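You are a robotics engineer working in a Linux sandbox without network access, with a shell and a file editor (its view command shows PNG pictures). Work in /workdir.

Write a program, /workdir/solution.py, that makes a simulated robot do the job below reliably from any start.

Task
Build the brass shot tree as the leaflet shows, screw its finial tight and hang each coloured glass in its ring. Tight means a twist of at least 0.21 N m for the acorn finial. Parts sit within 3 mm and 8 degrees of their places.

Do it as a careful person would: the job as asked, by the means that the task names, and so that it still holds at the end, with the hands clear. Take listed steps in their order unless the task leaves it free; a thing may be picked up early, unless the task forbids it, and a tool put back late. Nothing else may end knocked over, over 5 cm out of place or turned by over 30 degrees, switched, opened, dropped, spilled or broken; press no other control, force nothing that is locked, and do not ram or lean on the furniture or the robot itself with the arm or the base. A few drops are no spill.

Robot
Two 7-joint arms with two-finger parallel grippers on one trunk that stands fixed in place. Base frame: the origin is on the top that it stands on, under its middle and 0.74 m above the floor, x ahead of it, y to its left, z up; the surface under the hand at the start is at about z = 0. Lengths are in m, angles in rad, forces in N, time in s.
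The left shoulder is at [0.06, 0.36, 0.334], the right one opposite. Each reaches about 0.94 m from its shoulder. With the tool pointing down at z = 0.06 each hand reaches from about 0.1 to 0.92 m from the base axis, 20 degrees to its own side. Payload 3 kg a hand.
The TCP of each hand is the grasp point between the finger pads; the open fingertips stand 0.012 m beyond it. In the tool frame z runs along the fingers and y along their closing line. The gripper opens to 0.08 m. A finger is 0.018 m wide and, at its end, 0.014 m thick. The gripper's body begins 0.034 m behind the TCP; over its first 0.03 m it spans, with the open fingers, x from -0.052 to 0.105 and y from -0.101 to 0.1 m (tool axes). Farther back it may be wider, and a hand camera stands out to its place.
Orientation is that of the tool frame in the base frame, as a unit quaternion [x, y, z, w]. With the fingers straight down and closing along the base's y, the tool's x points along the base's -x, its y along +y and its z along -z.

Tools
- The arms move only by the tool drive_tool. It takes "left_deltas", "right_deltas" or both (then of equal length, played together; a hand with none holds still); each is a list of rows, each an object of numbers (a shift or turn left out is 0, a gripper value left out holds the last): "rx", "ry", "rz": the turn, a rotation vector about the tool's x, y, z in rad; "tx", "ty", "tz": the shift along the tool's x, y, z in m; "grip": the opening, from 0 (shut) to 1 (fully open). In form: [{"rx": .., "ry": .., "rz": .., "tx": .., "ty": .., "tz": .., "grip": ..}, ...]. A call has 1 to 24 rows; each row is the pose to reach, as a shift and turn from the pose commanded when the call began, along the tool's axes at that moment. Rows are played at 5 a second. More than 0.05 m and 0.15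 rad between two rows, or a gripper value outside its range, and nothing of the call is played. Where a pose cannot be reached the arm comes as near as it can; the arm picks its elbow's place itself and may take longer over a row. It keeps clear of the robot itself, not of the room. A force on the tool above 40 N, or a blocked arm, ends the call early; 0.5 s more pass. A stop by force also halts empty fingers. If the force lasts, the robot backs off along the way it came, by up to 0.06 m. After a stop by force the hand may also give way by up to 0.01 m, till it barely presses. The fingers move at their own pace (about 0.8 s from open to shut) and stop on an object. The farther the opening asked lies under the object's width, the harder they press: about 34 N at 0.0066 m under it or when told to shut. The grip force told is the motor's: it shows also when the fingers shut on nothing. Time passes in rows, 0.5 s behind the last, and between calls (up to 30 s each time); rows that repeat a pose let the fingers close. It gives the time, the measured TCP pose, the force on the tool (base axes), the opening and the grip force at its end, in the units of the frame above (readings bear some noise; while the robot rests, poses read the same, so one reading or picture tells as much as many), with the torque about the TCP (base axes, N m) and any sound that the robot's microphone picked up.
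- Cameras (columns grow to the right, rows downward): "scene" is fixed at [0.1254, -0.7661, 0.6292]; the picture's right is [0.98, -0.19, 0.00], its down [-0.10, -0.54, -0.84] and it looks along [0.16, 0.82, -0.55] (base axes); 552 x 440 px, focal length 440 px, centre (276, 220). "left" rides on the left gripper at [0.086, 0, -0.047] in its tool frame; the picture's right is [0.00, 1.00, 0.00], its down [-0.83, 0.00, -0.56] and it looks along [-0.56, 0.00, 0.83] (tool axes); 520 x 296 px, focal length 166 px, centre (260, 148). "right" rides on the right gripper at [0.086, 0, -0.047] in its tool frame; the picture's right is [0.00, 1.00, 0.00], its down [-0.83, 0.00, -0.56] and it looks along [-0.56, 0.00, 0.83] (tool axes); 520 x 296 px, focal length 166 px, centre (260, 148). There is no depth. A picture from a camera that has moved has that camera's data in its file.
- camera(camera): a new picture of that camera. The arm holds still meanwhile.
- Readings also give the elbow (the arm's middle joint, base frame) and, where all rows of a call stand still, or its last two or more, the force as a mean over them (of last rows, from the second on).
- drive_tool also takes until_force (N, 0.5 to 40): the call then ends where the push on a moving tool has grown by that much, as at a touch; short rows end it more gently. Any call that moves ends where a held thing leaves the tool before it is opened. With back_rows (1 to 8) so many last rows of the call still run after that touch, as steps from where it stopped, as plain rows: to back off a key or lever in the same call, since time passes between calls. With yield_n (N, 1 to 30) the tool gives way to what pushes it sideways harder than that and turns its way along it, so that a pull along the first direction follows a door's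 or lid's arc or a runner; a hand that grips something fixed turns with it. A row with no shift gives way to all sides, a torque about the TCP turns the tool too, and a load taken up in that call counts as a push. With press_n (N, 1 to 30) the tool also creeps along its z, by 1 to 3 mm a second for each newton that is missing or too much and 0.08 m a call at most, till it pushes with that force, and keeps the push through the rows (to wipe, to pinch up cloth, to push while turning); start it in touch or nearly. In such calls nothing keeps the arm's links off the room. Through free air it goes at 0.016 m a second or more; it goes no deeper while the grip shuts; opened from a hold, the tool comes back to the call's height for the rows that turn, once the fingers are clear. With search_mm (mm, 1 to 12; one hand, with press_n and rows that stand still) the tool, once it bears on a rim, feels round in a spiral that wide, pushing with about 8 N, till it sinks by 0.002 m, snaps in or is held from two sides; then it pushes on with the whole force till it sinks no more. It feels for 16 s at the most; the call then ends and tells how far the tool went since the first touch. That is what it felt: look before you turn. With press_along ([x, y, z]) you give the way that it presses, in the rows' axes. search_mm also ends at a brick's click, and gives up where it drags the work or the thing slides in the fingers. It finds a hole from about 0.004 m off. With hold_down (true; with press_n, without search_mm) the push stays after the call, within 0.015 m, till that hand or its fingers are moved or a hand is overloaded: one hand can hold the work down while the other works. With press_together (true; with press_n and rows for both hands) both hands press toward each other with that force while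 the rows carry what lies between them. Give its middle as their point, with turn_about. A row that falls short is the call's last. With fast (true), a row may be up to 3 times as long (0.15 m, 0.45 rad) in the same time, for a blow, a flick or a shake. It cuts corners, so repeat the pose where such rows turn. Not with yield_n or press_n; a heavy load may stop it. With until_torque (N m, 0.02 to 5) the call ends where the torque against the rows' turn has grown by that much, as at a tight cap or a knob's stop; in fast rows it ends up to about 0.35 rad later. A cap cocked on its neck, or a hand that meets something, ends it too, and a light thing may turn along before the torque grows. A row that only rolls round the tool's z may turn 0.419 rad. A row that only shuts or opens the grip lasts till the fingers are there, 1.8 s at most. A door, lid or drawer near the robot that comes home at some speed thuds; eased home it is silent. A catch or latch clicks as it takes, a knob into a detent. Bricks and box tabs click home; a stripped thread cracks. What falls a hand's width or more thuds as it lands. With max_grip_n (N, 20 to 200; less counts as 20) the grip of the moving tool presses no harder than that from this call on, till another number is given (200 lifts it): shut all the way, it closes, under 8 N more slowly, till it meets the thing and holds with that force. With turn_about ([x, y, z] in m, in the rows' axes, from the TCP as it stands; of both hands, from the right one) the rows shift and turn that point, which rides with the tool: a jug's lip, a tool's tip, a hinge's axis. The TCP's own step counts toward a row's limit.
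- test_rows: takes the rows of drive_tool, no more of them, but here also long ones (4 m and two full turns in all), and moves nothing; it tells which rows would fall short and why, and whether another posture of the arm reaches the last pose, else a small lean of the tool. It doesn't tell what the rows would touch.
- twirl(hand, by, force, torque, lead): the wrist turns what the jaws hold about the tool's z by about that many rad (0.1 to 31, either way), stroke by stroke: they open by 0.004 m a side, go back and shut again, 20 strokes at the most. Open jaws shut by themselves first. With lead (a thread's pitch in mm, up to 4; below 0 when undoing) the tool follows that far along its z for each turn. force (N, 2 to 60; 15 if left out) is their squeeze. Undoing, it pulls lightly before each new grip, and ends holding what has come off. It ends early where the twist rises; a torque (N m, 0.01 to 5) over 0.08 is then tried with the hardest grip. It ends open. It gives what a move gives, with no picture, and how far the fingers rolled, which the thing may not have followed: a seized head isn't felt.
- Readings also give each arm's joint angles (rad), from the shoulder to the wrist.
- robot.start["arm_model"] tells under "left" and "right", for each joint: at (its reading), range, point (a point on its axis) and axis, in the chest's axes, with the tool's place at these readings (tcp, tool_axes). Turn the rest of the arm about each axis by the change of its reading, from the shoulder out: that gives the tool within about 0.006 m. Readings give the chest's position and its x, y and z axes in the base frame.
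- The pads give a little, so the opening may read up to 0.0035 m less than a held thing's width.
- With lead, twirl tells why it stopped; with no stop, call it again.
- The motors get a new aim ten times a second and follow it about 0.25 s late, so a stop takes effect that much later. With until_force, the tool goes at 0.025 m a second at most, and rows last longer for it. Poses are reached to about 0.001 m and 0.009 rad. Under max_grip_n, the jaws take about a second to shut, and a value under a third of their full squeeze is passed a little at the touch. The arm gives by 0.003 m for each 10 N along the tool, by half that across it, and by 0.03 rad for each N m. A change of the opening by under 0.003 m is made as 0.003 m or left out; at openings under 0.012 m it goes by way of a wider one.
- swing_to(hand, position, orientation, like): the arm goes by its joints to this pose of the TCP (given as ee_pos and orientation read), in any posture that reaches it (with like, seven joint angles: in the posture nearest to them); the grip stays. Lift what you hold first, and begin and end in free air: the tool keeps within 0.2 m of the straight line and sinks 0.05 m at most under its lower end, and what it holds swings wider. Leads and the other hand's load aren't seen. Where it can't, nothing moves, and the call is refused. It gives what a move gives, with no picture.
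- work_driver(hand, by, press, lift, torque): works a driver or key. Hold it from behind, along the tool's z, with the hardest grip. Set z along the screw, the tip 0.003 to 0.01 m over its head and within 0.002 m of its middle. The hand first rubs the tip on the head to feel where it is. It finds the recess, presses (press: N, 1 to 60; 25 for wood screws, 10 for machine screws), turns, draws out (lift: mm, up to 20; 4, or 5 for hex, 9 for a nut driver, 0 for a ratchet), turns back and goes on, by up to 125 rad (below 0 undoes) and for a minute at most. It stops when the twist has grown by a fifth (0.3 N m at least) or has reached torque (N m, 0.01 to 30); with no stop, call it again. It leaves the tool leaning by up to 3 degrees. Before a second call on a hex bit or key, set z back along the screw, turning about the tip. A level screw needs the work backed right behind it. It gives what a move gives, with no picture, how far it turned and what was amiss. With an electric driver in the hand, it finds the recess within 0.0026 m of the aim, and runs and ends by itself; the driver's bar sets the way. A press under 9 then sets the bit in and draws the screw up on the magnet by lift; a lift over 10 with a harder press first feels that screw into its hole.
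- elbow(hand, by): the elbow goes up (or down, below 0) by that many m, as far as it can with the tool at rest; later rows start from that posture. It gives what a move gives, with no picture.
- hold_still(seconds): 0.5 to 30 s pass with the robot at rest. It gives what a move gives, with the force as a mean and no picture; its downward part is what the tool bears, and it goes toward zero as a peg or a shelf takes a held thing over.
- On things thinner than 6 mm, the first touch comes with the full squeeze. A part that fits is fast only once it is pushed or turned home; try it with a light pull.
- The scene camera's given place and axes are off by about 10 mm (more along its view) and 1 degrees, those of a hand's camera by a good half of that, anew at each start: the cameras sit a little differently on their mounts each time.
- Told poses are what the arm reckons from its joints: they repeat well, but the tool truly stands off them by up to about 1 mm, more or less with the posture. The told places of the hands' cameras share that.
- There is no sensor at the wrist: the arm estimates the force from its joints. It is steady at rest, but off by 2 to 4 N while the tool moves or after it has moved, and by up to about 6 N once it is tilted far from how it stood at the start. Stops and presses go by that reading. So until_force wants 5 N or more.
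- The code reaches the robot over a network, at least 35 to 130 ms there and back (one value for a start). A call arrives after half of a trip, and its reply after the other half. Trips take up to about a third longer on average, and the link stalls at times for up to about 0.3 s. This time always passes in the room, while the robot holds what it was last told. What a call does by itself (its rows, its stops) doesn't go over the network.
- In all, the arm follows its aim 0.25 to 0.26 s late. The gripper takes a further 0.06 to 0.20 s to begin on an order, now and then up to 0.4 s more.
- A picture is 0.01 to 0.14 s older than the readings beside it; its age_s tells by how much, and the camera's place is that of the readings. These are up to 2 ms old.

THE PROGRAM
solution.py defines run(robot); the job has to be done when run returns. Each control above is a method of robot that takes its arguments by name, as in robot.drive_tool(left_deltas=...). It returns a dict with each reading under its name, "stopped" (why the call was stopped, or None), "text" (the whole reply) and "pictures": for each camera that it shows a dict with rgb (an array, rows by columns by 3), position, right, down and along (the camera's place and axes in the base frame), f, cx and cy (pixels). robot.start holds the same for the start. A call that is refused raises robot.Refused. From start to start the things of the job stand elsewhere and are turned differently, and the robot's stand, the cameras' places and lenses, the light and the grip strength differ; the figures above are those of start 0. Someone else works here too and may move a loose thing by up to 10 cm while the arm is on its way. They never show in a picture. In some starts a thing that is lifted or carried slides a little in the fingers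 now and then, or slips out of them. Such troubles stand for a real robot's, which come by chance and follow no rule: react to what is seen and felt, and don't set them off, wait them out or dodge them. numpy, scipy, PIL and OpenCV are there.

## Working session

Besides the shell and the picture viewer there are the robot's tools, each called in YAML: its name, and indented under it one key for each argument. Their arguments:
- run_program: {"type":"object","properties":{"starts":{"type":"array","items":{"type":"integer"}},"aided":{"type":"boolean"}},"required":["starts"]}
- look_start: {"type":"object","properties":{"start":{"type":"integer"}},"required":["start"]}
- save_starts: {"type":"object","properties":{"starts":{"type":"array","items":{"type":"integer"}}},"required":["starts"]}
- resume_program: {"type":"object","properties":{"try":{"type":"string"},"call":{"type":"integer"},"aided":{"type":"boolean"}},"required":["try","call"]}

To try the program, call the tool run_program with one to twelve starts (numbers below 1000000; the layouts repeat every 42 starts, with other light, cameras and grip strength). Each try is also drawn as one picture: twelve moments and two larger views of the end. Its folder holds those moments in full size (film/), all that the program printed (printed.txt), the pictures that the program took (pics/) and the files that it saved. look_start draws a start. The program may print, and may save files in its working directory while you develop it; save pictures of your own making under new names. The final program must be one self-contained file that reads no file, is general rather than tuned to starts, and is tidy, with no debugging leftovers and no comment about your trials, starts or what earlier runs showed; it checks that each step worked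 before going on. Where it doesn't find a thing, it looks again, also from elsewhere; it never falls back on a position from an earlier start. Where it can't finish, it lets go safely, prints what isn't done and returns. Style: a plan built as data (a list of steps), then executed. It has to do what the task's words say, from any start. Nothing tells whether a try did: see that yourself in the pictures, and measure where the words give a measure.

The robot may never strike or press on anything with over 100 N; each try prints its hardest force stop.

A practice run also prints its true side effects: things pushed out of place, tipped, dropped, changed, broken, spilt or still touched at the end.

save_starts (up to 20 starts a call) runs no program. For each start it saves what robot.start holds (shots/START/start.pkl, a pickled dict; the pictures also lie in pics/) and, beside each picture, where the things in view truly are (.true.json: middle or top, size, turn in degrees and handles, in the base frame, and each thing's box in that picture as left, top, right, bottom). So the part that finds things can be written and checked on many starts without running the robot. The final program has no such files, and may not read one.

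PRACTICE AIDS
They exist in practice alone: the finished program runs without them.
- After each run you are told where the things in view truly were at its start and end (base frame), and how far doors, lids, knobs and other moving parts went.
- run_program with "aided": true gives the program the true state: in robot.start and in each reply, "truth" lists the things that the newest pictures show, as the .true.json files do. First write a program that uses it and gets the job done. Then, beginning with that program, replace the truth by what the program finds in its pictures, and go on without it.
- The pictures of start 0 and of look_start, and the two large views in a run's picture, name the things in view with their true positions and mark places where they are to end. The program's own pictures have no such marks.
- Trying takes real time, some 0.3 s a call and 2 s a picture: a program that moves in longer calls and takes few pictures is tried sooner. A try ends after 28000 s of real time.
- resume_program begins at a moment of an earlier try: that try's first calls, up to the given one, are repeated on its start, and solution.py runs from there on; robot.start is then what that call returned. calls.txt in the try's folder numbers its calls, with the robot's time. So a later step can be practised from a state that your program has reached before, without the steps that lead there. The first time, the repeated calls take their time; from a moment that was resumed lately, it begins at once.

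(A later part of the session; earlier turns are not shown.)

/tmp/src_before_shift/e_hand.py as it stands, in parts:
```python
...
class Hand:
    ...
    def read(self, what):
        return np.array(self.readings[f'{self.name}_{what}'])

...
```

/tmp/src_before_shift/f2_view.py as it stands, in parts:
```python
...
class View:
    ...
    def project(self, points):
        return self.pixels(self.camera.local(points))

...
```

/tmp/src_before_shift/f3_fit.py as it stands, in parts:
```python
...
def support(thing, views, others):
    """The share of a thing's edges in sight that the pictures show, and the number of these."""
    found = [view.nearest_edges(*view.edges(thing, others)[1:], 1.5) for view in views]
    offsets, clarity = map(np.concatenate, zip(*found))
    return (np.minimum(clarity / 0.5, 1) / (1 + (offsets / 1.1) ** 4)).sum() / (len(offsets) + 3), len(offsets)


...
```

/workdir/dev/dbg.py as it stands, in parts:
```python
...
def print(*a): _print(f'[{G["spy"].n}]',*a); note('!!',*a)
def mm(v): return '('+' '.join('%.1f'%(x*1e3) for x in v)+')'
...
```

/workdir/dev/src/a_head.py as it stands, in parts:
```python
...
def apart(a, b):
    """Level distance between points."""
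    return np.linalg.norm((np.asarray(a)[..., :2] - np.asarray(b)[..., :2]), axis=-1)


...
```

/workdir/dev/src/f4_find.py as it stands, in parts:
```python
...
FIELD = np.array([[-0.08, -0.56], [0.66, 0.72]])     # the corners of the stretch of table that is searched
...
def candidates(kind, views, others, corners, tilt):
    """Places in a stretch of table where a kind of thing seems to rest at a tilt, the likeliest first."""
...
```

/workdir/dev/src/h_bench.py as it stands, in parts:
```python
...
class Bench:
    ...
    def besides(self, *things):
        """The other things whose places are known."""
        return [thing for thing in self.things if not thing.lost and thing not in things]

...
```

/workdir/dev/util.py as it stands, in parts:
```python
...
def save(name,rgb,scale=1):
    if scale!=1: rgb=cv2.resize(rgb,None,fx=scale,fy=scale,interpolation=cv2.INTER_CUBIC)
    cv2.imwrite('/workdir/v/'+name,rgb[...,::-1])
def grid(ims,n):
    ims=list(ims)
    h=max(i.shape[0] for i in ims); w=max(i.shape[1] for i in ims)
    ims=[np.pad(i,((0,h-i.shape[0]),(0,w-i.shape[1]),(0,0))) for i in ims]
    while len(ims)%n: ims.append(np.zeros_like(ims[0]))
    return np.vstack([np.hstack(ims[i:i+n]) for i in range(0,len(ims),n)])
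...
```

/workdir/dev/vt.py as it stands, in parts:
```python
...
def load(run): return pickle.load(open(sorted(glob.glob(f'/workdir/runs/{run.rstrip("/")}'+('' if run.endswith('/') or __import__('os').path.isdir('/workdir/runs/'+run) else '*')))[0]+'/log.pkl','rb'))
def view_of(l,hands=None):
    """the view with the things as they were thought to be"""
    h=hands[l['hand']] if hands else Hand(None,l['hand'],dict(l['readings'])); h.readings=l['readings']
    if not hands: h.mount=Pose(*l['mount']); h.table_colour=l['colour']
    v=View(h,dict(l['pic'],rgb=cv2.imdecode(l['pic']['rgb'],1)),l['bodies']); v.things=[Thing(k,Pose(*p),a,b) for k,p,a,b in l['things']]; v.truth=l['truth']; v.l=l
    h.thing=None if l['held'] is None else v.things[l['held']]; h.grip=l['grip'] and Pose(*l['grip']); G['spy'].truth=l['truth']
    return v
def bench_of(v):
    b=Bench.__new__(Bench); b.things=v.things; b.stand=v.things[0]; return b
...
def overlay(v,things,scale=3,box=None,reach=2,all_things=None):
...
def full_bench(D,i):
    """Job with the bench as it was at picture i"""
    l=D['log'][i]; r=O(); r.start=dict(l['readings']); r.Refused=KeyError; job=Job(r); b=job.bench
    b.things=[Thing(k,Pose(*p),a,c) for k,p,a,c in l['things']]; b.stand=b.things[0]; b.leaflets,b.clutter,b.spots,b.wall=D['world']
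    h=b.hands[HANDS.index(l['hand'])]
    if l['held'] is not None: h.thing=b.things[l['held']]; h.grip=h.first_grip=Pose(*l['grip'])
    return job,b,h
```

```bash
cd /workdir/dev; cat > /tmp/s5.py <<'EOF'
exec(open('/workdir/dev/vt.py').read())
D=load('049_start29'); L=D['log']; v=view_of(L[76]); b=bench_of(v)
ims=[cv2.resize(overlay(v,[b.stand,v.hand.thing],scale=2,all_things=b.besides()),None,fx=1,fy=1)]
print(support(b.stand,[v],b.besides(b.stand)),v.tool.p,v.tool.R[:,2])
idx=[i for i,l in enumerate(L) if 279<l['call']<=326]; print(idx); true=np.array([0.259,-0.046,0.01]); row=[]
for i in idx:
    v=view_of(L[i]); u=v.project(true)
    if 0<u[0]<520 and 0<u[1]<296 and len(row)<10:
        im=overlay(v,[],scale=4,box=(true,26)); cv2.putText(im,str(i),(5,20),0,0.7,(255,0,0),2); row.append(im)
save('a.png',np.vstack([ims[0],grid(row,5)]))
job,b,h=full_bench(D,idx[-1]); th=next(t for t in b.things if t.lost); V=[view_of(L[i]) for i in idx]
for n in (3,10,len(V)):
  print([(float(round(s,2)),mm(t.middle)) for s,t in candidates('sleeve',V[:n],b.besides(th),FIELD,np.pi/2)][:5], (apart(b.clutter,true)).min())
EOF
python /tmp/s5.py
```

```text
(np.float64(0.0957511491732595), 152) [0.452 0.152 0.35 ] [-0.36  -0.927 -0.105]
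[56, 57, 58, 59, 60, 61, 62, 63, 64, 65, 66, 67, 68, 69, 70, 71, 72, 73]
[(0.34, '(393.0 -427.3 9.8)'), (0.34, '(392.8 -427.1 9.8)'), (0.27, '(396.0 -403.9 9.8)'), (0.27, '(396.0 -404.6 9.8)'), (0.26, '(595.9 -97.3 9.8)')] 0.19400257730246762
[(0.45, '(594.0 674.2 9.8)'), (0.45, '(594.1 674.3 9.8)'), (0.36, '(594.2 -99.0 9.8)'), (0.36, '(594.1 -99.5 9.8)'), (0.34, '(435.6 -554.2 9.8)')] 0.19400257730246762
[(0.45, '(-7.2 -25.9 9.8)'), (0.45, '(590.4 -101.1 9.8)'), (0.45, '(590.2 -101.2 9.8)'), (0.45, '(-6.7 -26.1 9.8)'), (0.39, '(590.1 669.0 9.8)')] 0.19400257730246762
```

View /workdir/v/a.png

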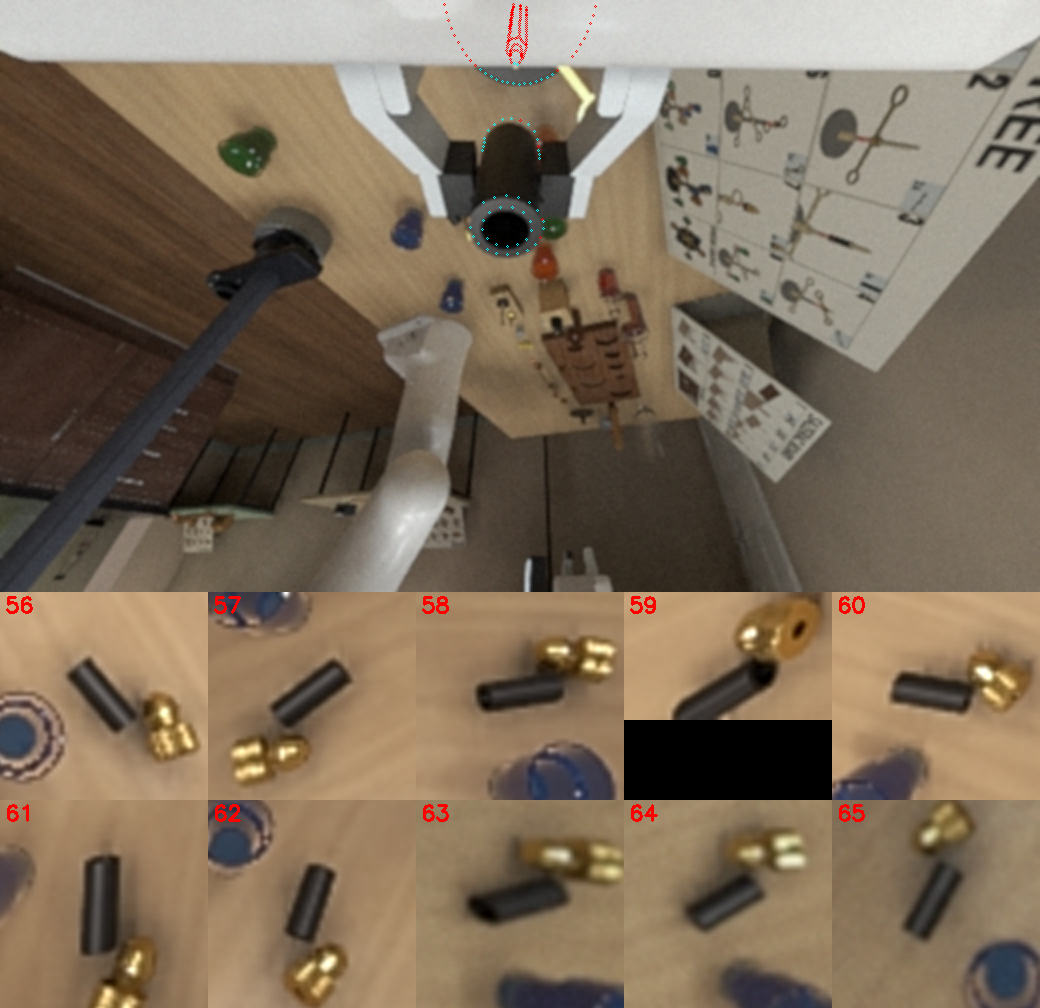

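```bash
cd /workdir/dev; wc -l src/*.py; cat src/a_head.py src/c_things.py src/f2_view.py
```

```text
   104 src/a_head.py
    87 src/b_chain.py
   129 src/c_things.py
   204 src/d_plan.py
   176 src/e_hand.py
   108 src/f1_edges.py
   105 src/f2_view.py
    84 src/f3_fit.py
   197 src/f4_find.py
   102 src/g_grasp.py
   173 src/h_bench.py
   226 src/i_eyes.py
   465 src/j_job.py
  2160 total
"""Builds the brass shot tree, tightens its finial and hangs the six glasses.

PLAN, near the end, lists the steps and Job carries them out. Eyes finds the things by fitting their edges to the
hand cameras' pictures, Bench plans ways among them, and Hand drives an arm.
"""
import re
from contextlib import suppress
from dataclasses import dataclass, field, replace
from functools import cached_property, lru_cache, partial
from itertools import compress, islice, product

import cv2
import numpy as np
from scipy import ndimage
from scipy.spatial import cKDTree
from scipy.spatial.transform import Rotation

HANDS = ('left', 'right')
UP = np.array([0., 0., 1.])
rad = np.radians


class Trouble(Exception):
    """A step did not go as planned."""


class FellShort(Trouble):
    """An arm could not reach a pose."""


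class Refusal(Trouble):
    """The robot would not carry out a call."""


# ------------------------------------------------------------------ geometry

def turn(vector):
    return Rotation.from_rotvec(vector).as_matrix()


def rotvec(matrix):
    return Rotation.from_matrix(matrix).as_rotvec()


def heading(angle):
    return np.stack([np.cos(angle), np.sin(angle), 0. * angle], -1)


def bearing(vector):
    return np.arctan2(vector[..., 1], vector[..., 0])


def unit(vector):
    return vector / np.linalg.norm(vector, axis=-1, keepdims=True)


def wrap(angle, period=2 * np.pi):
    return (angle + period / 2) % period - period / 2


def at_height(point, z):
    return np.array([point[0], point[1], z])


def apart(a, b):
    """Level distance between points."""
    return np.linalg.norm((np.asarray(a)[..., :2] - np.asarray(b)[..., :2]), axis=-1)


def tool_axes(yaw, tilt=0.):
    """Fingers down, swung by tilt about their closing line; over 0 the camera is underneath."""
    c, s, ct, st = np.cos(yaw), np.sin(yaw), np.cos(tilt), np.sin(tilt)
    return np.array([[-c * ct, -s, c * st], [-s * ct, c, s * st], [-st, 0., -ct]])


@dataclass
class Pose:
    p: np.ndarray
    R: np.ndarray = field(default_factory=lambda: np.eye(3))

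    def __matmul__(self, other):
        return Pose(self.p + self.R @ other.p, self.R @ other.R)

    def inverse(self):
        return Pose(-self.R.T @ self.p, self.R.T)

    def carry(self, points):
        return points @ self.R.T + self.p

    def local(self, points):
        return (points - self.p) @ self.R

    def shifted(self, by):
        return Pose(self.p + by, self.R)

    def at_height(self, z):
        return Pose(at_height(self.p, z), self.R)

    def toward(self, other, step, angle):
        """Poses on the straight way to another one, that one included."""
        swing = rotvec(self.R.T @ other.R)
        n = int(max(np.linalg.norm(other.p - self.p) / step, np.linalg.norm(swing) / angle)) + 1
        return [Pose(self.p + (other.p - self.p) * k / n, self.R @ turn(swing * k / n))
                for k in range(1, n + 1)]


# -------------------------------------------------------------------- things

REACH = {'long arm': 0.1265, 'medium arm': 0.0975, 'short arm': 0.0685}    # hub to a ring's middle
COLOURS = ('green glass', 'orange glass', 'blue glass')
RING_OUT, RING_IN, BAR_HALF, PLATE = 0.0246, 0.0198, 0.004, 0.004
DISC_RADIUS, DISC_TOP, COLLAR_TOP, HEX_TOP, STUD_FOOT, STUD_TOP = 0.075, 0.014, 0.058, 0.1985, 0.2025, 0.216
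HEX_CORNER, STUD_RADIUS = 0.0063, 0.0035
GLASS_STEP = 0.035                                                          # its foot hangs so far under a ring's top
PROFILES = {                                                                # (radius, height) of what is round
    'hub': [(0.0139, 0.), (0.0137, 0.0178)],
    'sleeve': [(0.0098, 0.), (0.0098, 0.046)],
    'glass': [(0.0156, 0.0005), (0.0182, 0.028), (0.022, 0.0325), (0.0237, 0.058)],
    'finial': [(0.0138, 0.), (0.0139, 0.016), (0.008, 0.019), (0.0105, 0.024), (0.011, 0.028),
               (0.0095, 0.034), (0.006, 0.039), (0.001, 0.041)],
    'stand': [(DISC_RADIUS, 0.), (DISC_RADIUS, DISC_TOP), (0.013, DISC_TOP + 1e-4), (0.013, COLLAR_TOP),
              (0.0055, COLLAR_TOP + 1e-4), (0.0055, HEX_TOP), (STUD_RADIUS, STUD_FOOT), (STUD_RADIUS, STUD_TOP)]}
REST_TILTS = {'hub': rad([0, 180]), 'finial': rad([0, 102]), 'sleeve': rad([0, 90]), 'glass': rad([0, 79, 180])}


def circle(radius, z=0., x=0., step=0.008):
    n = max(6, int(2 * np.pi * radius / step))
    return radius * heading(np.arange(n) * 2 * np.pi / n) + [x, 0., z]


def segment(a, b, step=0.008):
    return np.linspace(a, b, int(np.linalg.norm(np.subtract(b, a)) / step) + 2)


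def padded(points, radius):
    """Points as balls: rows of x, y, z and radius."""
    return np.column_stack([points, np.full(len(points), radius)])


@dataclass(eq=False)
class Thing:
    """Its frame lies in the middle of its underside, z along its axis, x along an arm's bar."""
    kind: str
    pose: Pose
    placed: bool = False           # part of the tree
    lost: bool = False             # last seen at its pose, but no longer there

    @property
    def shape(self):
        return 'hub' if self.kind in REACH else 'glass' if self.kind in COLOURS else self.kind

    @property
    def profile(self):
        return np.array(PROFILES[self.shape])

    @property
    def height(self):
        return self.profile[-1, 1]

    @property
    def middle(self):
        return self.pose.p + self.pose.R[:, 2] * self.height / 2

    @property
    def yaw(self):
        return bearing(self.pose.R[:, 0])

    @property
    def upright(self):
        return bool(self.pose.R[2, 2] > 0.9)

    @property
    def upside_down(self):
        return bool(self.pose.R[2, 2] < -0.9)

    @property
    def lying(self):
        return not self.upright and not self.upside_down

    @property
    def loose(self):
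        return not self.placed and not self.lost

    def radius_at(self, z):
        return np.interp(z, self.profile[:, 1], self.profile[:, 0])

    @property
    def skin(self):
        return skin_of(self.kind)

    def balls(self):
        return padded(self.pose.carry(self.skin), 0.001)


@lru_cache(None)
def skin_of(kind):
    """Points all over a thing, in its own frame."""
    thing = Thing(kind, None)
    levels = np.linspace(0, thing.height, int(thing.height / 0.012) + 2)
    points = [circle(thing.radius_at(z), z, step=0.01) for z in levels]
    if kind in REACH:
        reach = REACH[kind]
        points += [circle(RING_OUT, PLATE / 2, side * reach) for side in (1, -1)]
        points += [segment([RING_OUT - reach, y, PLATE / 2], [reach - RING_OUT, y, PLATE / 2], 0.012)
                   for y in (BAR_HALF, -BAR_HALF)]
    if kind == 'stand':
        points += [circle(r, DISC_TOP, step=0.012) for r in (0.035, 0.055, DISC_RADIUS)]
    return np.concatenate(points)


def standing(point, yaw=0., z=0.):
    return Pose(at_height(point, z), turn(UP * yaw))


def resting(thing, point, tilt):
    """A round thing that touches the table, with its middle over a point and its axis tilted toward x."""
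    radius, z = thing.profile.T
    R = turn([0, tilt, 0])
    foot = at_height(point, 0.) - R[:, 2] * thing.height / 2
    return Pose(at_height(foot, (radius * abs(R[2, 0]) - z * R[2, 2]).max()), R)


def trunk_balls(shoulders):
    """The robot's own fixed parts: the pole with its foot and plate, and the arms' feet."""
    parts = [padded(segment([0., 0., 0.1], [-0.19, 0., 0.9], 0.02), 0.022),
             np.array([[0., 0., 0., 0.056], [0., 0., 0.025, 0.047], [0., 0., 0.05, 0.047]])]
    parts += [padded(segment([-0.11, y, 0.083], [0.066, y, 0.083], 0.014), 0.015) for y in (-0.016, 0., 0.016)]
    for shoulder in shoulders:
        parts += [padded(segment(at_height(shoulder, 0.), at_height(shoulder, 0.1), 0.04), 0.085),
                  padded(segment(at_height(shoulder, 0.15), shoulder, 0.04), 0.07)]
        parts += [padded(np.array([at_height(shoulder, 0.02) + [x, y, 0.] for x in (-0.1, -0.05, 0.)]), 0.065)
                  for y in (-0.04, 0.04)]
    return np.concatenate(parts)


# ------------------------------------------------------------------- pictures

FINGER = [[(x, y, z) for x in (-0.009, 0.009) for y, z in section] for section in (
    [(0.0003, 0.0105), (0.0135, 0.0105), (0.016, -0.012), (0.0003, -0.012)],
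    [(0.004, -0.008), (0.015, 0.), (0.04, -0.04), (0.015, -0.04)])]


class View:
    """A picture from a hand's camera."""

    def __init__(self, hand, picture, bodies):
        self.hand, self.tool, self.gap, self.bodies = hand, hand.pose, hand.gap, bodies
        axes = np.column_stack([picture['right'], picture['down'], picture['along']])
        self.told = Pose(np.array(picture['position']), turn(rotvec(axes)))
        self.f, self.centre = picture['f'], np.array([picture['cx'], picture['cy']]) - 0.5
        self.rgb = np.asarray(picture['rgb'], np.float32)
        self.settle(np.zeros(6))

    def settle(self, error):
        """Works out where the camera stood, and which pixels the fingers leave open."""
        self.error, self.camera = error, self.told @ self.hand.mount @ nudge(error * POSTURE)
        mask = np.zeros(self.rgb.shape[:2], np.uint8)
        mask[1:-1, 1:-1] = 1
        for piece, side in product(FINGER, (1, -1)):
            corners = self.project(self.tool.carry((np.array(piece) + [0., self.gap / 2, 0.]) * [1, side, 1]))
            cv2.fillConvexPoly(mask, cv2.convexHull(np.rint(corners).astype(np.int32)), 0)
        self.open = cv2.erode(mask, np.ones((3, 3))) > 0

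    def pixels(self, local):
        return self.centre + self.f * local[..., :2] / np.maximum(local[..., 2:], 1e-3)

    def project(self, points):
        return self.pixels(self.camera.local(points))

    def lookup(self, image, pixels):
        """An image's values at pixels, and which of these lie in the picture and beside the fingers."""
        height, width = image.shape[:2]
        index = (pixels[..., 1] + 0.5).clip(0, height - 1).astype(int) * width \
            + (pixels[..., 0] + 0.5).clip(0, width - 1).astype(int)
        return image.reshape(height * width, *image.shape[2:])[index], self.open.ravel()[index]

    @cached_property
    def tint(self):
        """Lightness, redness and yellowness against the table, as logarithms."""
        ratio = np.log((cv2.GaussianBlur(self.rgb, (0, 0), 0.7) + 8) / (self.hand.table_colour + 8))
        return (ratio @ np.array([[1 / 3, 1, 0], [1 / 3, -1, 1], [1 / 3, 0, -1]])).astype(np.float32)

    @cached_property
    def slopes(self):
        """How lightness and colour change along the columns and the rows."""
        mixed = self.rgb / self.hand.table_colour @ np.array([[1 / 3, 2, 0], [1 / 3, -2, 2], [1 / 3, 0, -2]])
        mixed = cv2.GaussianBlur(mixed.astype(np.float32), (0, 0), 0.6)
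        return [cv2.Scharr(mixed, -1, *order, scale=1 / 32) for order in ((1, 0), (0, 1))]

    @cached_property
    def lines(self):
        """The direction across the edge at each pixel, as a doubled angle."""
        x, y = self.slopes
        xx, xy, yy = (x * x).sum(2), (x * y).sum(2), (y * y).sum(2)
        return cv2.GaussianBlur(np.dstack([xx - yy, 2 * xy]) / (xx + yy + 0.045 ** 2)[..., None], (0, 0), 1.5)

    def across(self, points, directions):
        """Unit normals, in the picture, of edges given in the camera's frame."""
        run = directions[..., :2] * points[..., 2:] - points[..., :2] * directions[..., 2:]
        return run[..., ::-1] * [1, -1] / (np.linalg.norm(run, axis=-1, keepdims=True) + 1e-12)

    def agreement(self, kind, p, R):
        """For many poses of a thing: the summed agreement of its edges with the picture, and their number."""
        camera = self.camera
        p, R = camera.local(p).astype(np.float32), (R.transpose(0, 2, 1) @ camera.R).astype(np.float32)
        points, directions, shown = outline(kind, -(R @ p[..., None])[..., 0], 0.006)
        points, directions = points @ R + p[:, None], directions @ R
        x, y = np.moveaxis(self.across(points, directions), -1, 0)
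        line, seen = self.lookup(self.lines, self.pixels(points))
        shown = shown & seen
        return (shown * (line[..., 0] * (x * x - y * y) + line[..., 1] * 2 * x * y)).sum(1), shown.sum(1)

    def edges(self, thing, others, step=0.003):
        """A thing's edge points that are in sight, in its own frame, with their pixels and normals."""
        camera = self.camera
        points, directions, shown = (a[0] for a in outline(thing.kind, thing.pose.local(camera.p)[None], step))
        world = thing.pose.carry(points)
        shown = shown & self.lookup(self.open, self.project(world))[1] & ~hidden_by(thing, world, camera.p, -4e-4)
        shown &= ~hidden_by_balls(self.bodies, world, camera.p)
        for other in others:
            shown &= ~hidden_by(other, world, camera.p, 0.001)
        local = camera.local(world[shown])
        return points[shown], self.pixels(local), self.across(local, directions[shown] @ thing.pose.R.T @ camera.R)

    def nearest_edges(self, pixels, normals, reach):
        """How far along each normal the picture has an edge, and how clear that is."""
        offsets = np.arange(-reach - 0.5, reach + 0.6, 0.5)
        if not len(pixels):
            return np.zeros(0), np.zeros(0)
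        line = (pixels[:, None] + offsets[:, None] * normals[:, None]).astype(np.float32)
        x, y = (cv2.remap(slope, line, None, cv2.INTER_CUBIC) for slope in self.slopes)
        nx, ny = normals.T[..., None, None]
        strength, skew = np.linalg.norm(x * nx + y * ny, axis=2), np.linalg.norm(y * nx - x * ny, axis=2)
        before, here, after = strength[:, :-2], strength[:, 1:-1], strength[:, 2:]
        clarity = (here ** 2 - 2 * skew[:, 1:-1] ** 2) / (here ** 2 + 0.05 ** 2) * (here >= before) * (here > after)
        best = np.arange(len(pixels)), (clarity * here ** 0.3 * np.exp(-(offsets[1:-1] / reach) ** 2)).argmax(1)
        shift = 0.25 * (before - after)[best] / np.minimum((before + after - 2 * here)[best], -1e-9)
        return offsets[1:-1][best[1]] + shift.clip(-0.25, 0.25), clarity[best].clip(0, None)
```

```bash
cd /workdir/dev; cat src/f3_fit.py src/f4_find.py
```

```text
# -------------------------------------------------------------------- fitting

ON_TABLE = np.array([0.01, 0.01, 0., 0., 0., 0.15])      # spreads: shifts along three axes, turns about them
MOUNT = np.array([0.005, 0.005, 0.01, 0.012, 0.012, 0.012])
POSTURE = np.array([5e-4, 5e-4, 5e-4, 7e-4, 7e-4, 7e-4])


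def nudge(x):
    return Pose(x[:3], turn(x[3:]))


def evidence(view, thing, others, reach):
    """A thing's edge points, what a shift of each does in pixels, how far off each lies, and its weight."""
    points, pixels, normals = view.edges(thing, others)
    offsets, clarity = view.nearest_edges(pixels, normals, reach)
    points, camera = thing.pose.carry(points), view.camera
    scale = view.f / camera.local(points)[:, 2:]
    pulls = scale * np.column_stack([normals, -((pixels - view.centre) * normals).sum(1) / view.f]) @ camera.R.T
    return points, pulls, offsets, 3 * clarity * (clarity > 0.3) * np.minimum(1, 0.0012 * scale[:, 0])


def leverage(frame, points, pulls):
    return np.hstack([pulls @ frame.R, np.cross(points - frame.p, pulls) @ frame.R])


def best_step(J, offsets, weights, x, reach):
    """A least-squares step, in units of the spreads, that gives little weight to stray edges."""
    step = np.zeros(len(x))
    for scale in reach * np.array([1., 0.5, 0.35, 0.35]):
        weighted = J.T * weights / (1 + ((offsets - J @ step) / scale) ** 2)
        step = np.linalg.solve(weighted @ J + np.eye(len(x)), weighted @ offsets - x)
    return step


def fit(thing, views, others, spread=ON_TABLE, frame=None, reaches=(3, 2, 1.5, 1.5), swelling=0.):
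    """The thing where its edges lie best on the pictures'.

    It moves along a frame's axes; with swelling, its outline may look so much too wide or narrow."""
    frame = frame or Pose(thing.pose.p)
    rest, x = frame.inverse() @ thing.pose, np.zeros(6)
    for reach in reaches:
        points, pulls, offsets, weights = map(np.concatenate, zip(*(evidence(v, thing, others, reach) for v in views)))
        outward = np.sign((pulls * (points - thing.middle)).sum(1)) * np.linalg.norm(pulls, axis=1)
        J = np.column_stack([leverage(frame, points, pulls) * spread, outward * swelling])
        x += best_step(J, offsets, weights, np.r_[x, 0.], reach)[:6]
        thing = replace(thing, pose=frame @ nudge(x * spread) @ rest)
    return thing


def support(thing, views, others):
    """The share of a thing's edges in sight that the pictures show, and the number of these."""
    found = [view.nearest_edges(*view.edges(thing, others)[1:], 1.5) for view in views]
    offsets, clarity = map(np.concatenate, zip(*found))
    return (np.minimum(clarity / 0.5, 1) / (1 + (offsets / 1.1) ** 4)).sum() / (len(offsets) + 3), len(offsets)


def calibrate(stand, views, reaches, below=np.inf):
    """Fits the stand's place, the cameras' mounts and each picture's own small error together."""
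    hands = list(dict.fromkeys(view.hand for view in views))
    for reach in reaches:
        x = np.concatenate([np.zeros(6), *(np.r_[h.mount.p, rotvec(h.mount.R)] / MOUNT for h in hands),
                            *(view.error for view in views)])
        rows = []
        for k, view in enumerate(views):
            points, pulls, offsets, weights = evidence(view, stand, [], reach)
            J = np.zeros((len(points), len(x) // 6, 6))
            J[:, 0] = leverage(stand.pose, points, pulls) * ON_TABLE
            J[:, 1 + hands.index(view.hand)] = -leverage(view.camera, points, pulls) * MOUNT
            J[:, 1 + len(hands) + k] = -leverage(view.camera, points, pulls) * POSTURE
            rows.append((J.reshape(-1, len(x)), offsets, weights * (points[:, 2] < below)))
        x = (x + best_step(*map(np.concatenate, zip(*rows)), x, reach)).reshape(-1, 6)
        stand.pose = stand.pose @ nudge(x[0] * ON_TABLE)
        for hand, mount in zip(hands, x[1:]):
            hand.mount = nudge(mount * MOUNT)
        for view, error in zip(views, x[1 + len(hands):]):
            view.settle(error)


def table_colour(views):
    points = np.stack(np.meshgrid(np.arange(0.15, 0.5, 0.01), np.arange(-0.3, 0.45, 0.01), [0.]), -1).reshape(-1, 3)
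    samples = (view.lookup(view.rgb, view.project(points)) for view in views)
    return np.median(np.concatenate([colour[seen] for colour, seen in samples]), 0)


# -------------------------------------------------------------------- finding

FIELD = np.array([[-0.08, -0.56], [0.66, 0.72]])     # the corners of the stretch of table that is searched
SIGNS = {                                            # by lightness, redness and yellowness against the table
    'stand': lambda light, red, yellow: (light < -0.3) & (yellow < -0.13) & (red > -0.25),
    'brass': lambda light, red, yellow: (yellow > 0.11) & (abs(red) < 0.17),
    'sleeve': lambda light, red, yellow: (light < -0.8) & (abs(red) < 0.16) & (abs(yellow + 0.05) < 0.22),
    'green glass': lambda light, red, yellow: (red < -0.15) & (yellow > 0.06),
    'orange glass': lambda light, red, yellow: (red > 0.24) & (yellow > 0.12),
    'blue glass': lambda light, red, yellow: (yellow < -0.36) & (red < -0.03),
    'paper': lambda light, red, yellow: (light > -0.5) & (red < -0.04) & (abs(yellow + 0.16) < 0.09)}


def raster(corners, step):
    x, y = (np.arange(low, high, step) for low, high in np.transpose(corners))
    return np.stack(np.meshgrid(x, y, [0.], indexing='ij'), -1)[:, :, 0]


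def colour_share(kind, views, points):
    """In what share of the pictures each point has a kind's colour."""
    sign, hits, looks = SIGNS.get(kind, SIGNS['brass']), 0, 0
    for view in views:
        tint, seen = view.lookup(view.tint, view.project(points))
        hits, looks = hits + (seen & sign(*np.moveaxis(tint, -1, 0))), looks + seen
    return hits / np.maximum(looks, min(len(views), 1 + len(views) // 5))


def peaks(image, places, radius, least, most):
    top = (image == ndimage.maximum_filter(image, 2 * radius + 1)) & (image > least)
    return places[top][np.argsort(-image[top])[:most]]


def find_stands(views, corners=FIELD):
    """Roughly, the likeliest first: dark discs with bare table round them, other than the robot's foot."""
    places = raster(corners, 0.006)
    share = colour_share('stand', views, places + DISC_TOP * UP)
    radius = np.hypot(*np.mgrid[-19:20, -19:20]) * 0.006
    inside, around = radius < 0.07, abs(radius - 0.1) < 0.015
    contrast = ndimage.correlate(share, inside / inside.sum() - around / around.sum()) * (apart(places, UP) > 0.12)
    return [Thing('stand', standing(place)) for place in peaks(contrast, places, 10, 0.25, 3)]


def best_pose(thing, views, p, R):
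    """The thing in that one of many poses which agrees best with the pictures."""
    sums, counts = np.sum([view.agreement(thing.kind, p, R) for view in views], 0)
    best = (sums / (counts + 0.3 * counts.max() + 1)).argmax()
    return replace(thing, pose=Pose(p[best], R[best]))


def best_of(thing, views, turns, reach, step):
    """The thing shifted on a raster and turned about the upright to suit the pictures."""
    shifts = raster([[-reach] * 2, [reach + step / 2] * 2], step).reshape(-1, 3)
    spins = turn(np.outer(turns, UP))
    p = (thing.middle + spins @ (thing.pose.p - thing.middle) + shifts[:, None]).reshape(-1, 3)
    return best_pose(thing, views, p, np.tile(spins @ thing.pose.R, (len(shifts), 1, 1)))


def best_slide(thing, view, turns):
    """The held thing slid between the pads and turned about the closing line to suit a picture."""
    tool = view.tool
    shifts = raster([[-0.006] * 2, [0.007] * 2], 0.0015).reshape(-1, 3) @ tool.R.T[[0, 2, 1]]
    spins = turn(np.outer(turns, tool.R[:, 1]))
    p = (tool.p + spins @ (thing.pose.p - tool.p) + shifts[:, None]).reshape(-1, 3)
    return best_pose(thing, [view], p, np.tile(spins @ thing.pose.R, (len(shifts), 1, 1)))


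def clearest_views(views, point, others, most):
    """The pictures that show a point from nearest by, with little in front of it."""
    around = np.concatenate([circle(radius, step=0.005) for radius in (0.007, 0.014, 0.021)]) + point

    def hindrance(view):
        hidden = np.any([hidden_by(other, around, view.camera.p, 0.001) for other in others if other.placed], 0)
        return np.linalg.norm(view.camera.p - point) + hidden.mean()

    return sorted((view for view in views if view.lookup(view.open, view.project(point))[1]), key=hindrance)[:most]


def in_sight(thing, view, others):
    """The share of a thing's edges, of those that face a camera, that nothing hides."""
    facing = outline(thing.kind, thing.pose.local(view.camera.p)[None], 0.003)[2].sum()
    return len(view.edges(thing, others)[0]) / facing


def likeness(thing, views, others):
    """How well edges and colour speak for a thing being where it is thought; None if it is out of sight."""
    edges, count = support(thing, views, others)
    if count < 15:
        return None
    if thing.kind in REACH:        # it has edges enough, and its flat hub may glare white
        return edges
    levels = np.array([0.25, 0.5, 0.75]) * thing.height
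    points = thing.pose.carry(np.concatenate([circle(0.7 * thing.radius_at(z), z) for z in levels]))
    colour = colour_share(thing.kind, views, points).mean()
    return edges * min(1., 0.35 + 1.3 * colour)


def candidates(kind, views, others, corners, tilt):
    """Places in a stretch of table where a kind of thing seems to rest at a tilt, the likeliest first."""
    thing, places, found = Thing(kind, None), raster(corners, 0.003), []
    fallen = np.sin(tilt) > 0.5
    if fallen:
        heights = [thing.profile[:, 0].mean()]
    else:
        heights = np.array([0.15, 0.5, 0.85]) * thing.height
    stand = next((other for other in others if other.kind == 'stand'), None)
    if stand:
        places[..., 2] = DISC_TOP * (apart(places, stand.pose.p) < DISC_RADIUS)
    share = np.mean([colour_share(kind, views, places + z * UP) for z in heights], 0)
    for other in others:
        if other.pose.p[2] < 0.03:
            share[apart(places, other.middle) < (0.02 if other is stand else other.profile[:, 0].max() + 0.004)] = 0
    share = ndimage.gaussian_filter(share, thing.profile[:, 0].max() / 0.006)
    for place in peaks(share, places, 4, 0.17, 20 if kind in REACH else 8):
        near = clearest_views(views, place + 0.01 * UP, others, 6)
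        if not near:
            continue
        thing.pose = (resting(thing, place, tilt) if tilt else standing(place)).shifted(place[2] * UP)
        if fallen:
            guesses = [best_of(thing, near, turns, 0.009, 0.003) for turns in rad(np.arange(0, 360, 15)).reshape(4, -1)]
        elif kind in REACH:
            hub = best_of(Thing('hub', thing.pose), near, [0.], 0.012, 0.002)
            guesses = [best_of(Thing(kind, hub.pose), near, rad(np.arange(0, 180, 1.5)), 0., 1.)]
        else:
            guesses = [best_of(thing, near, [0.], 0.012, 0.002)]
        for guess in (fit(guess, near, others) for guess in guesses):
            shown = min(1., sum(in_sight(guess, view, others) for view in near) / 1.2)
            found.append((shown * (likeness(guess, near, others) or 0.), guess))
    return sorted(found, key=lambda entry: -entry[0])


def find_leaflets(views):
    """Balls over the leaflets, which lean back from a sharp edge of paper on the table."""
    places = raster([[0.36, -1.], [0.78, 1.]], 0.005)
    paper = ndimage.uniform_filter(colour_share('paper', views, places), (3, 11))
    behind = ndimage.uniform_filter1d(paper, 16, 0, origin=-8)
    edge = np.minimum(np.roll(paper, -2, 0) - np.roll(paper, 2, 0), behind + 0.1)[2:-16]
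    front, sharp = places[2 + edge.argmax(0), 0, 0], ndimage.binary_opening(edge.max(0) > 0.3, np.ones(8))
    if not sharp.any():
        return np.zeros((0, 4))
    y = places[0, :, 1]
    front = np.interp(y, y[sharp], ndimage.median_filter(front[sharp], 15))
    feet = np.column_stack([front, y, 0 * y])[ndimage.binary_closing(sharp, np.ones(20))][1::5]
    face = feet[:, None] + np.outer(np.linspace(0, 0.29, 12), [0.5, 0., 0.866]) + [0.017, 0., -0.01]
    return padded(face.reshape(-1, 3), 0.023)


def wooden(view):
    return (np.abs(view.tint) < [0.25, 0.06, 0.08]).all(2)


def bare_pixels(view):
    """Where a picture shows a stretch of bare table, or any wide and even surface."""
    x, y = (cv2.GaussianBlur(slope, (0, 0), 0.8) for slope in view.slopes)
    slope = np.sqrt((x * x + y * y).sum(2))
    even = ndimage.binary_opening(slope < max(0.016, 2.4 * np.percentile(slope, 30)), np.ones((2, 2)))
    labels = ndimage.label(even)[0]
    size = np.bincount(labels.ravel(), 1 + 7 * wooden(view).ravel())
    return ndimage.binary_dilation(even & (size[labels] > 4000))


def find_clutter(views, things, fixed):
    """Balls over what else stands about, as high as the pictures leave it possible; and spots of open table."""
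    places = raster(FIELD, 0.01)[:, :, None] + np.outer(np.arange(0.005, 0.16, 0.01), UP)
    foot = places[:, :, 0]
    free, looks = np.zeros((2, *places.shape[:3]))
    table, shown = np.zeros((2, *foot.shape[:2]))
    for view in views:
        pixels = view.project(places)
        bare, seen = view.lookup(bare_pixels(view), pixels)
        free, looks = free + (bare & seen), looks + seen
        table += (bare & seen)[..., 0] & view.lookup(wooden(view), pixels[:, :, 0])[0]
        shown += seen[..., 0] & ~hidden_by_balls(view.bodies, foot.reshape(-1, 3), view.camera.p).reshape(shown.shape)
    ours = cKDTree(np.concatenate([thing.balls()[:, :2] for thing in things])).query(foot[..., :2])[0] < 0.026
    known = ours | (shown < 2)
    for *centre, radius in fixed[fixed[:, 2] < 0.1]:
        known |= apart(foot, centre) < radius + 0.025
    solid = np.logical_and.accumulate((free <= looks // 8)[..., 1:], 2) & ~known[..., None]
    solid[..., :7] |= solid[..., 3:4]
    solid = ndimage.binary_dilation(solid & solid[..., 2:3])
    spots = ndimage.binary_erosion(ours | (table >= 2), iterations=4)
    return padded(places[:, :, 1:][solid & ~ndimage.binary_erosion(solid)], 0.008), foot[::2, ::2][spots[::2, ::2]]


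def hexagon_yaw(stand, views):
    """The bearing of a corner of the post, from the directions of the edges round its top."""
    patch = raster([[-0.009] * 2, [0.009] * 2], 0.0002)
    inside, total = apart(patch, UP) < 0.0085, 0
    for view in views:
        if apart(view.camera.p, stand.pose.p) < 0.01:
            pixels = view.project(patch + at_height(stand.pose.p, HEX_TOP)).astype(np.float32)
            image = np.log(cv2.remap(view.rgb, pixels, None, cv2.INTER_CUBIC).clip(0) + 10)
            x, y = np.gradient(cv2.GaussianBlur(image, (0, 0), 1.5) @ np.array([1., 0., -0.5]))
            slope = x + 1j * y
            total += (inside * slope ** 6 / (abs(slope) ** 4 + 1e-12) / (abs(slope) ** 2 + 0.05 ** 2)).sum()
    return np.angle(-total) / 6
```

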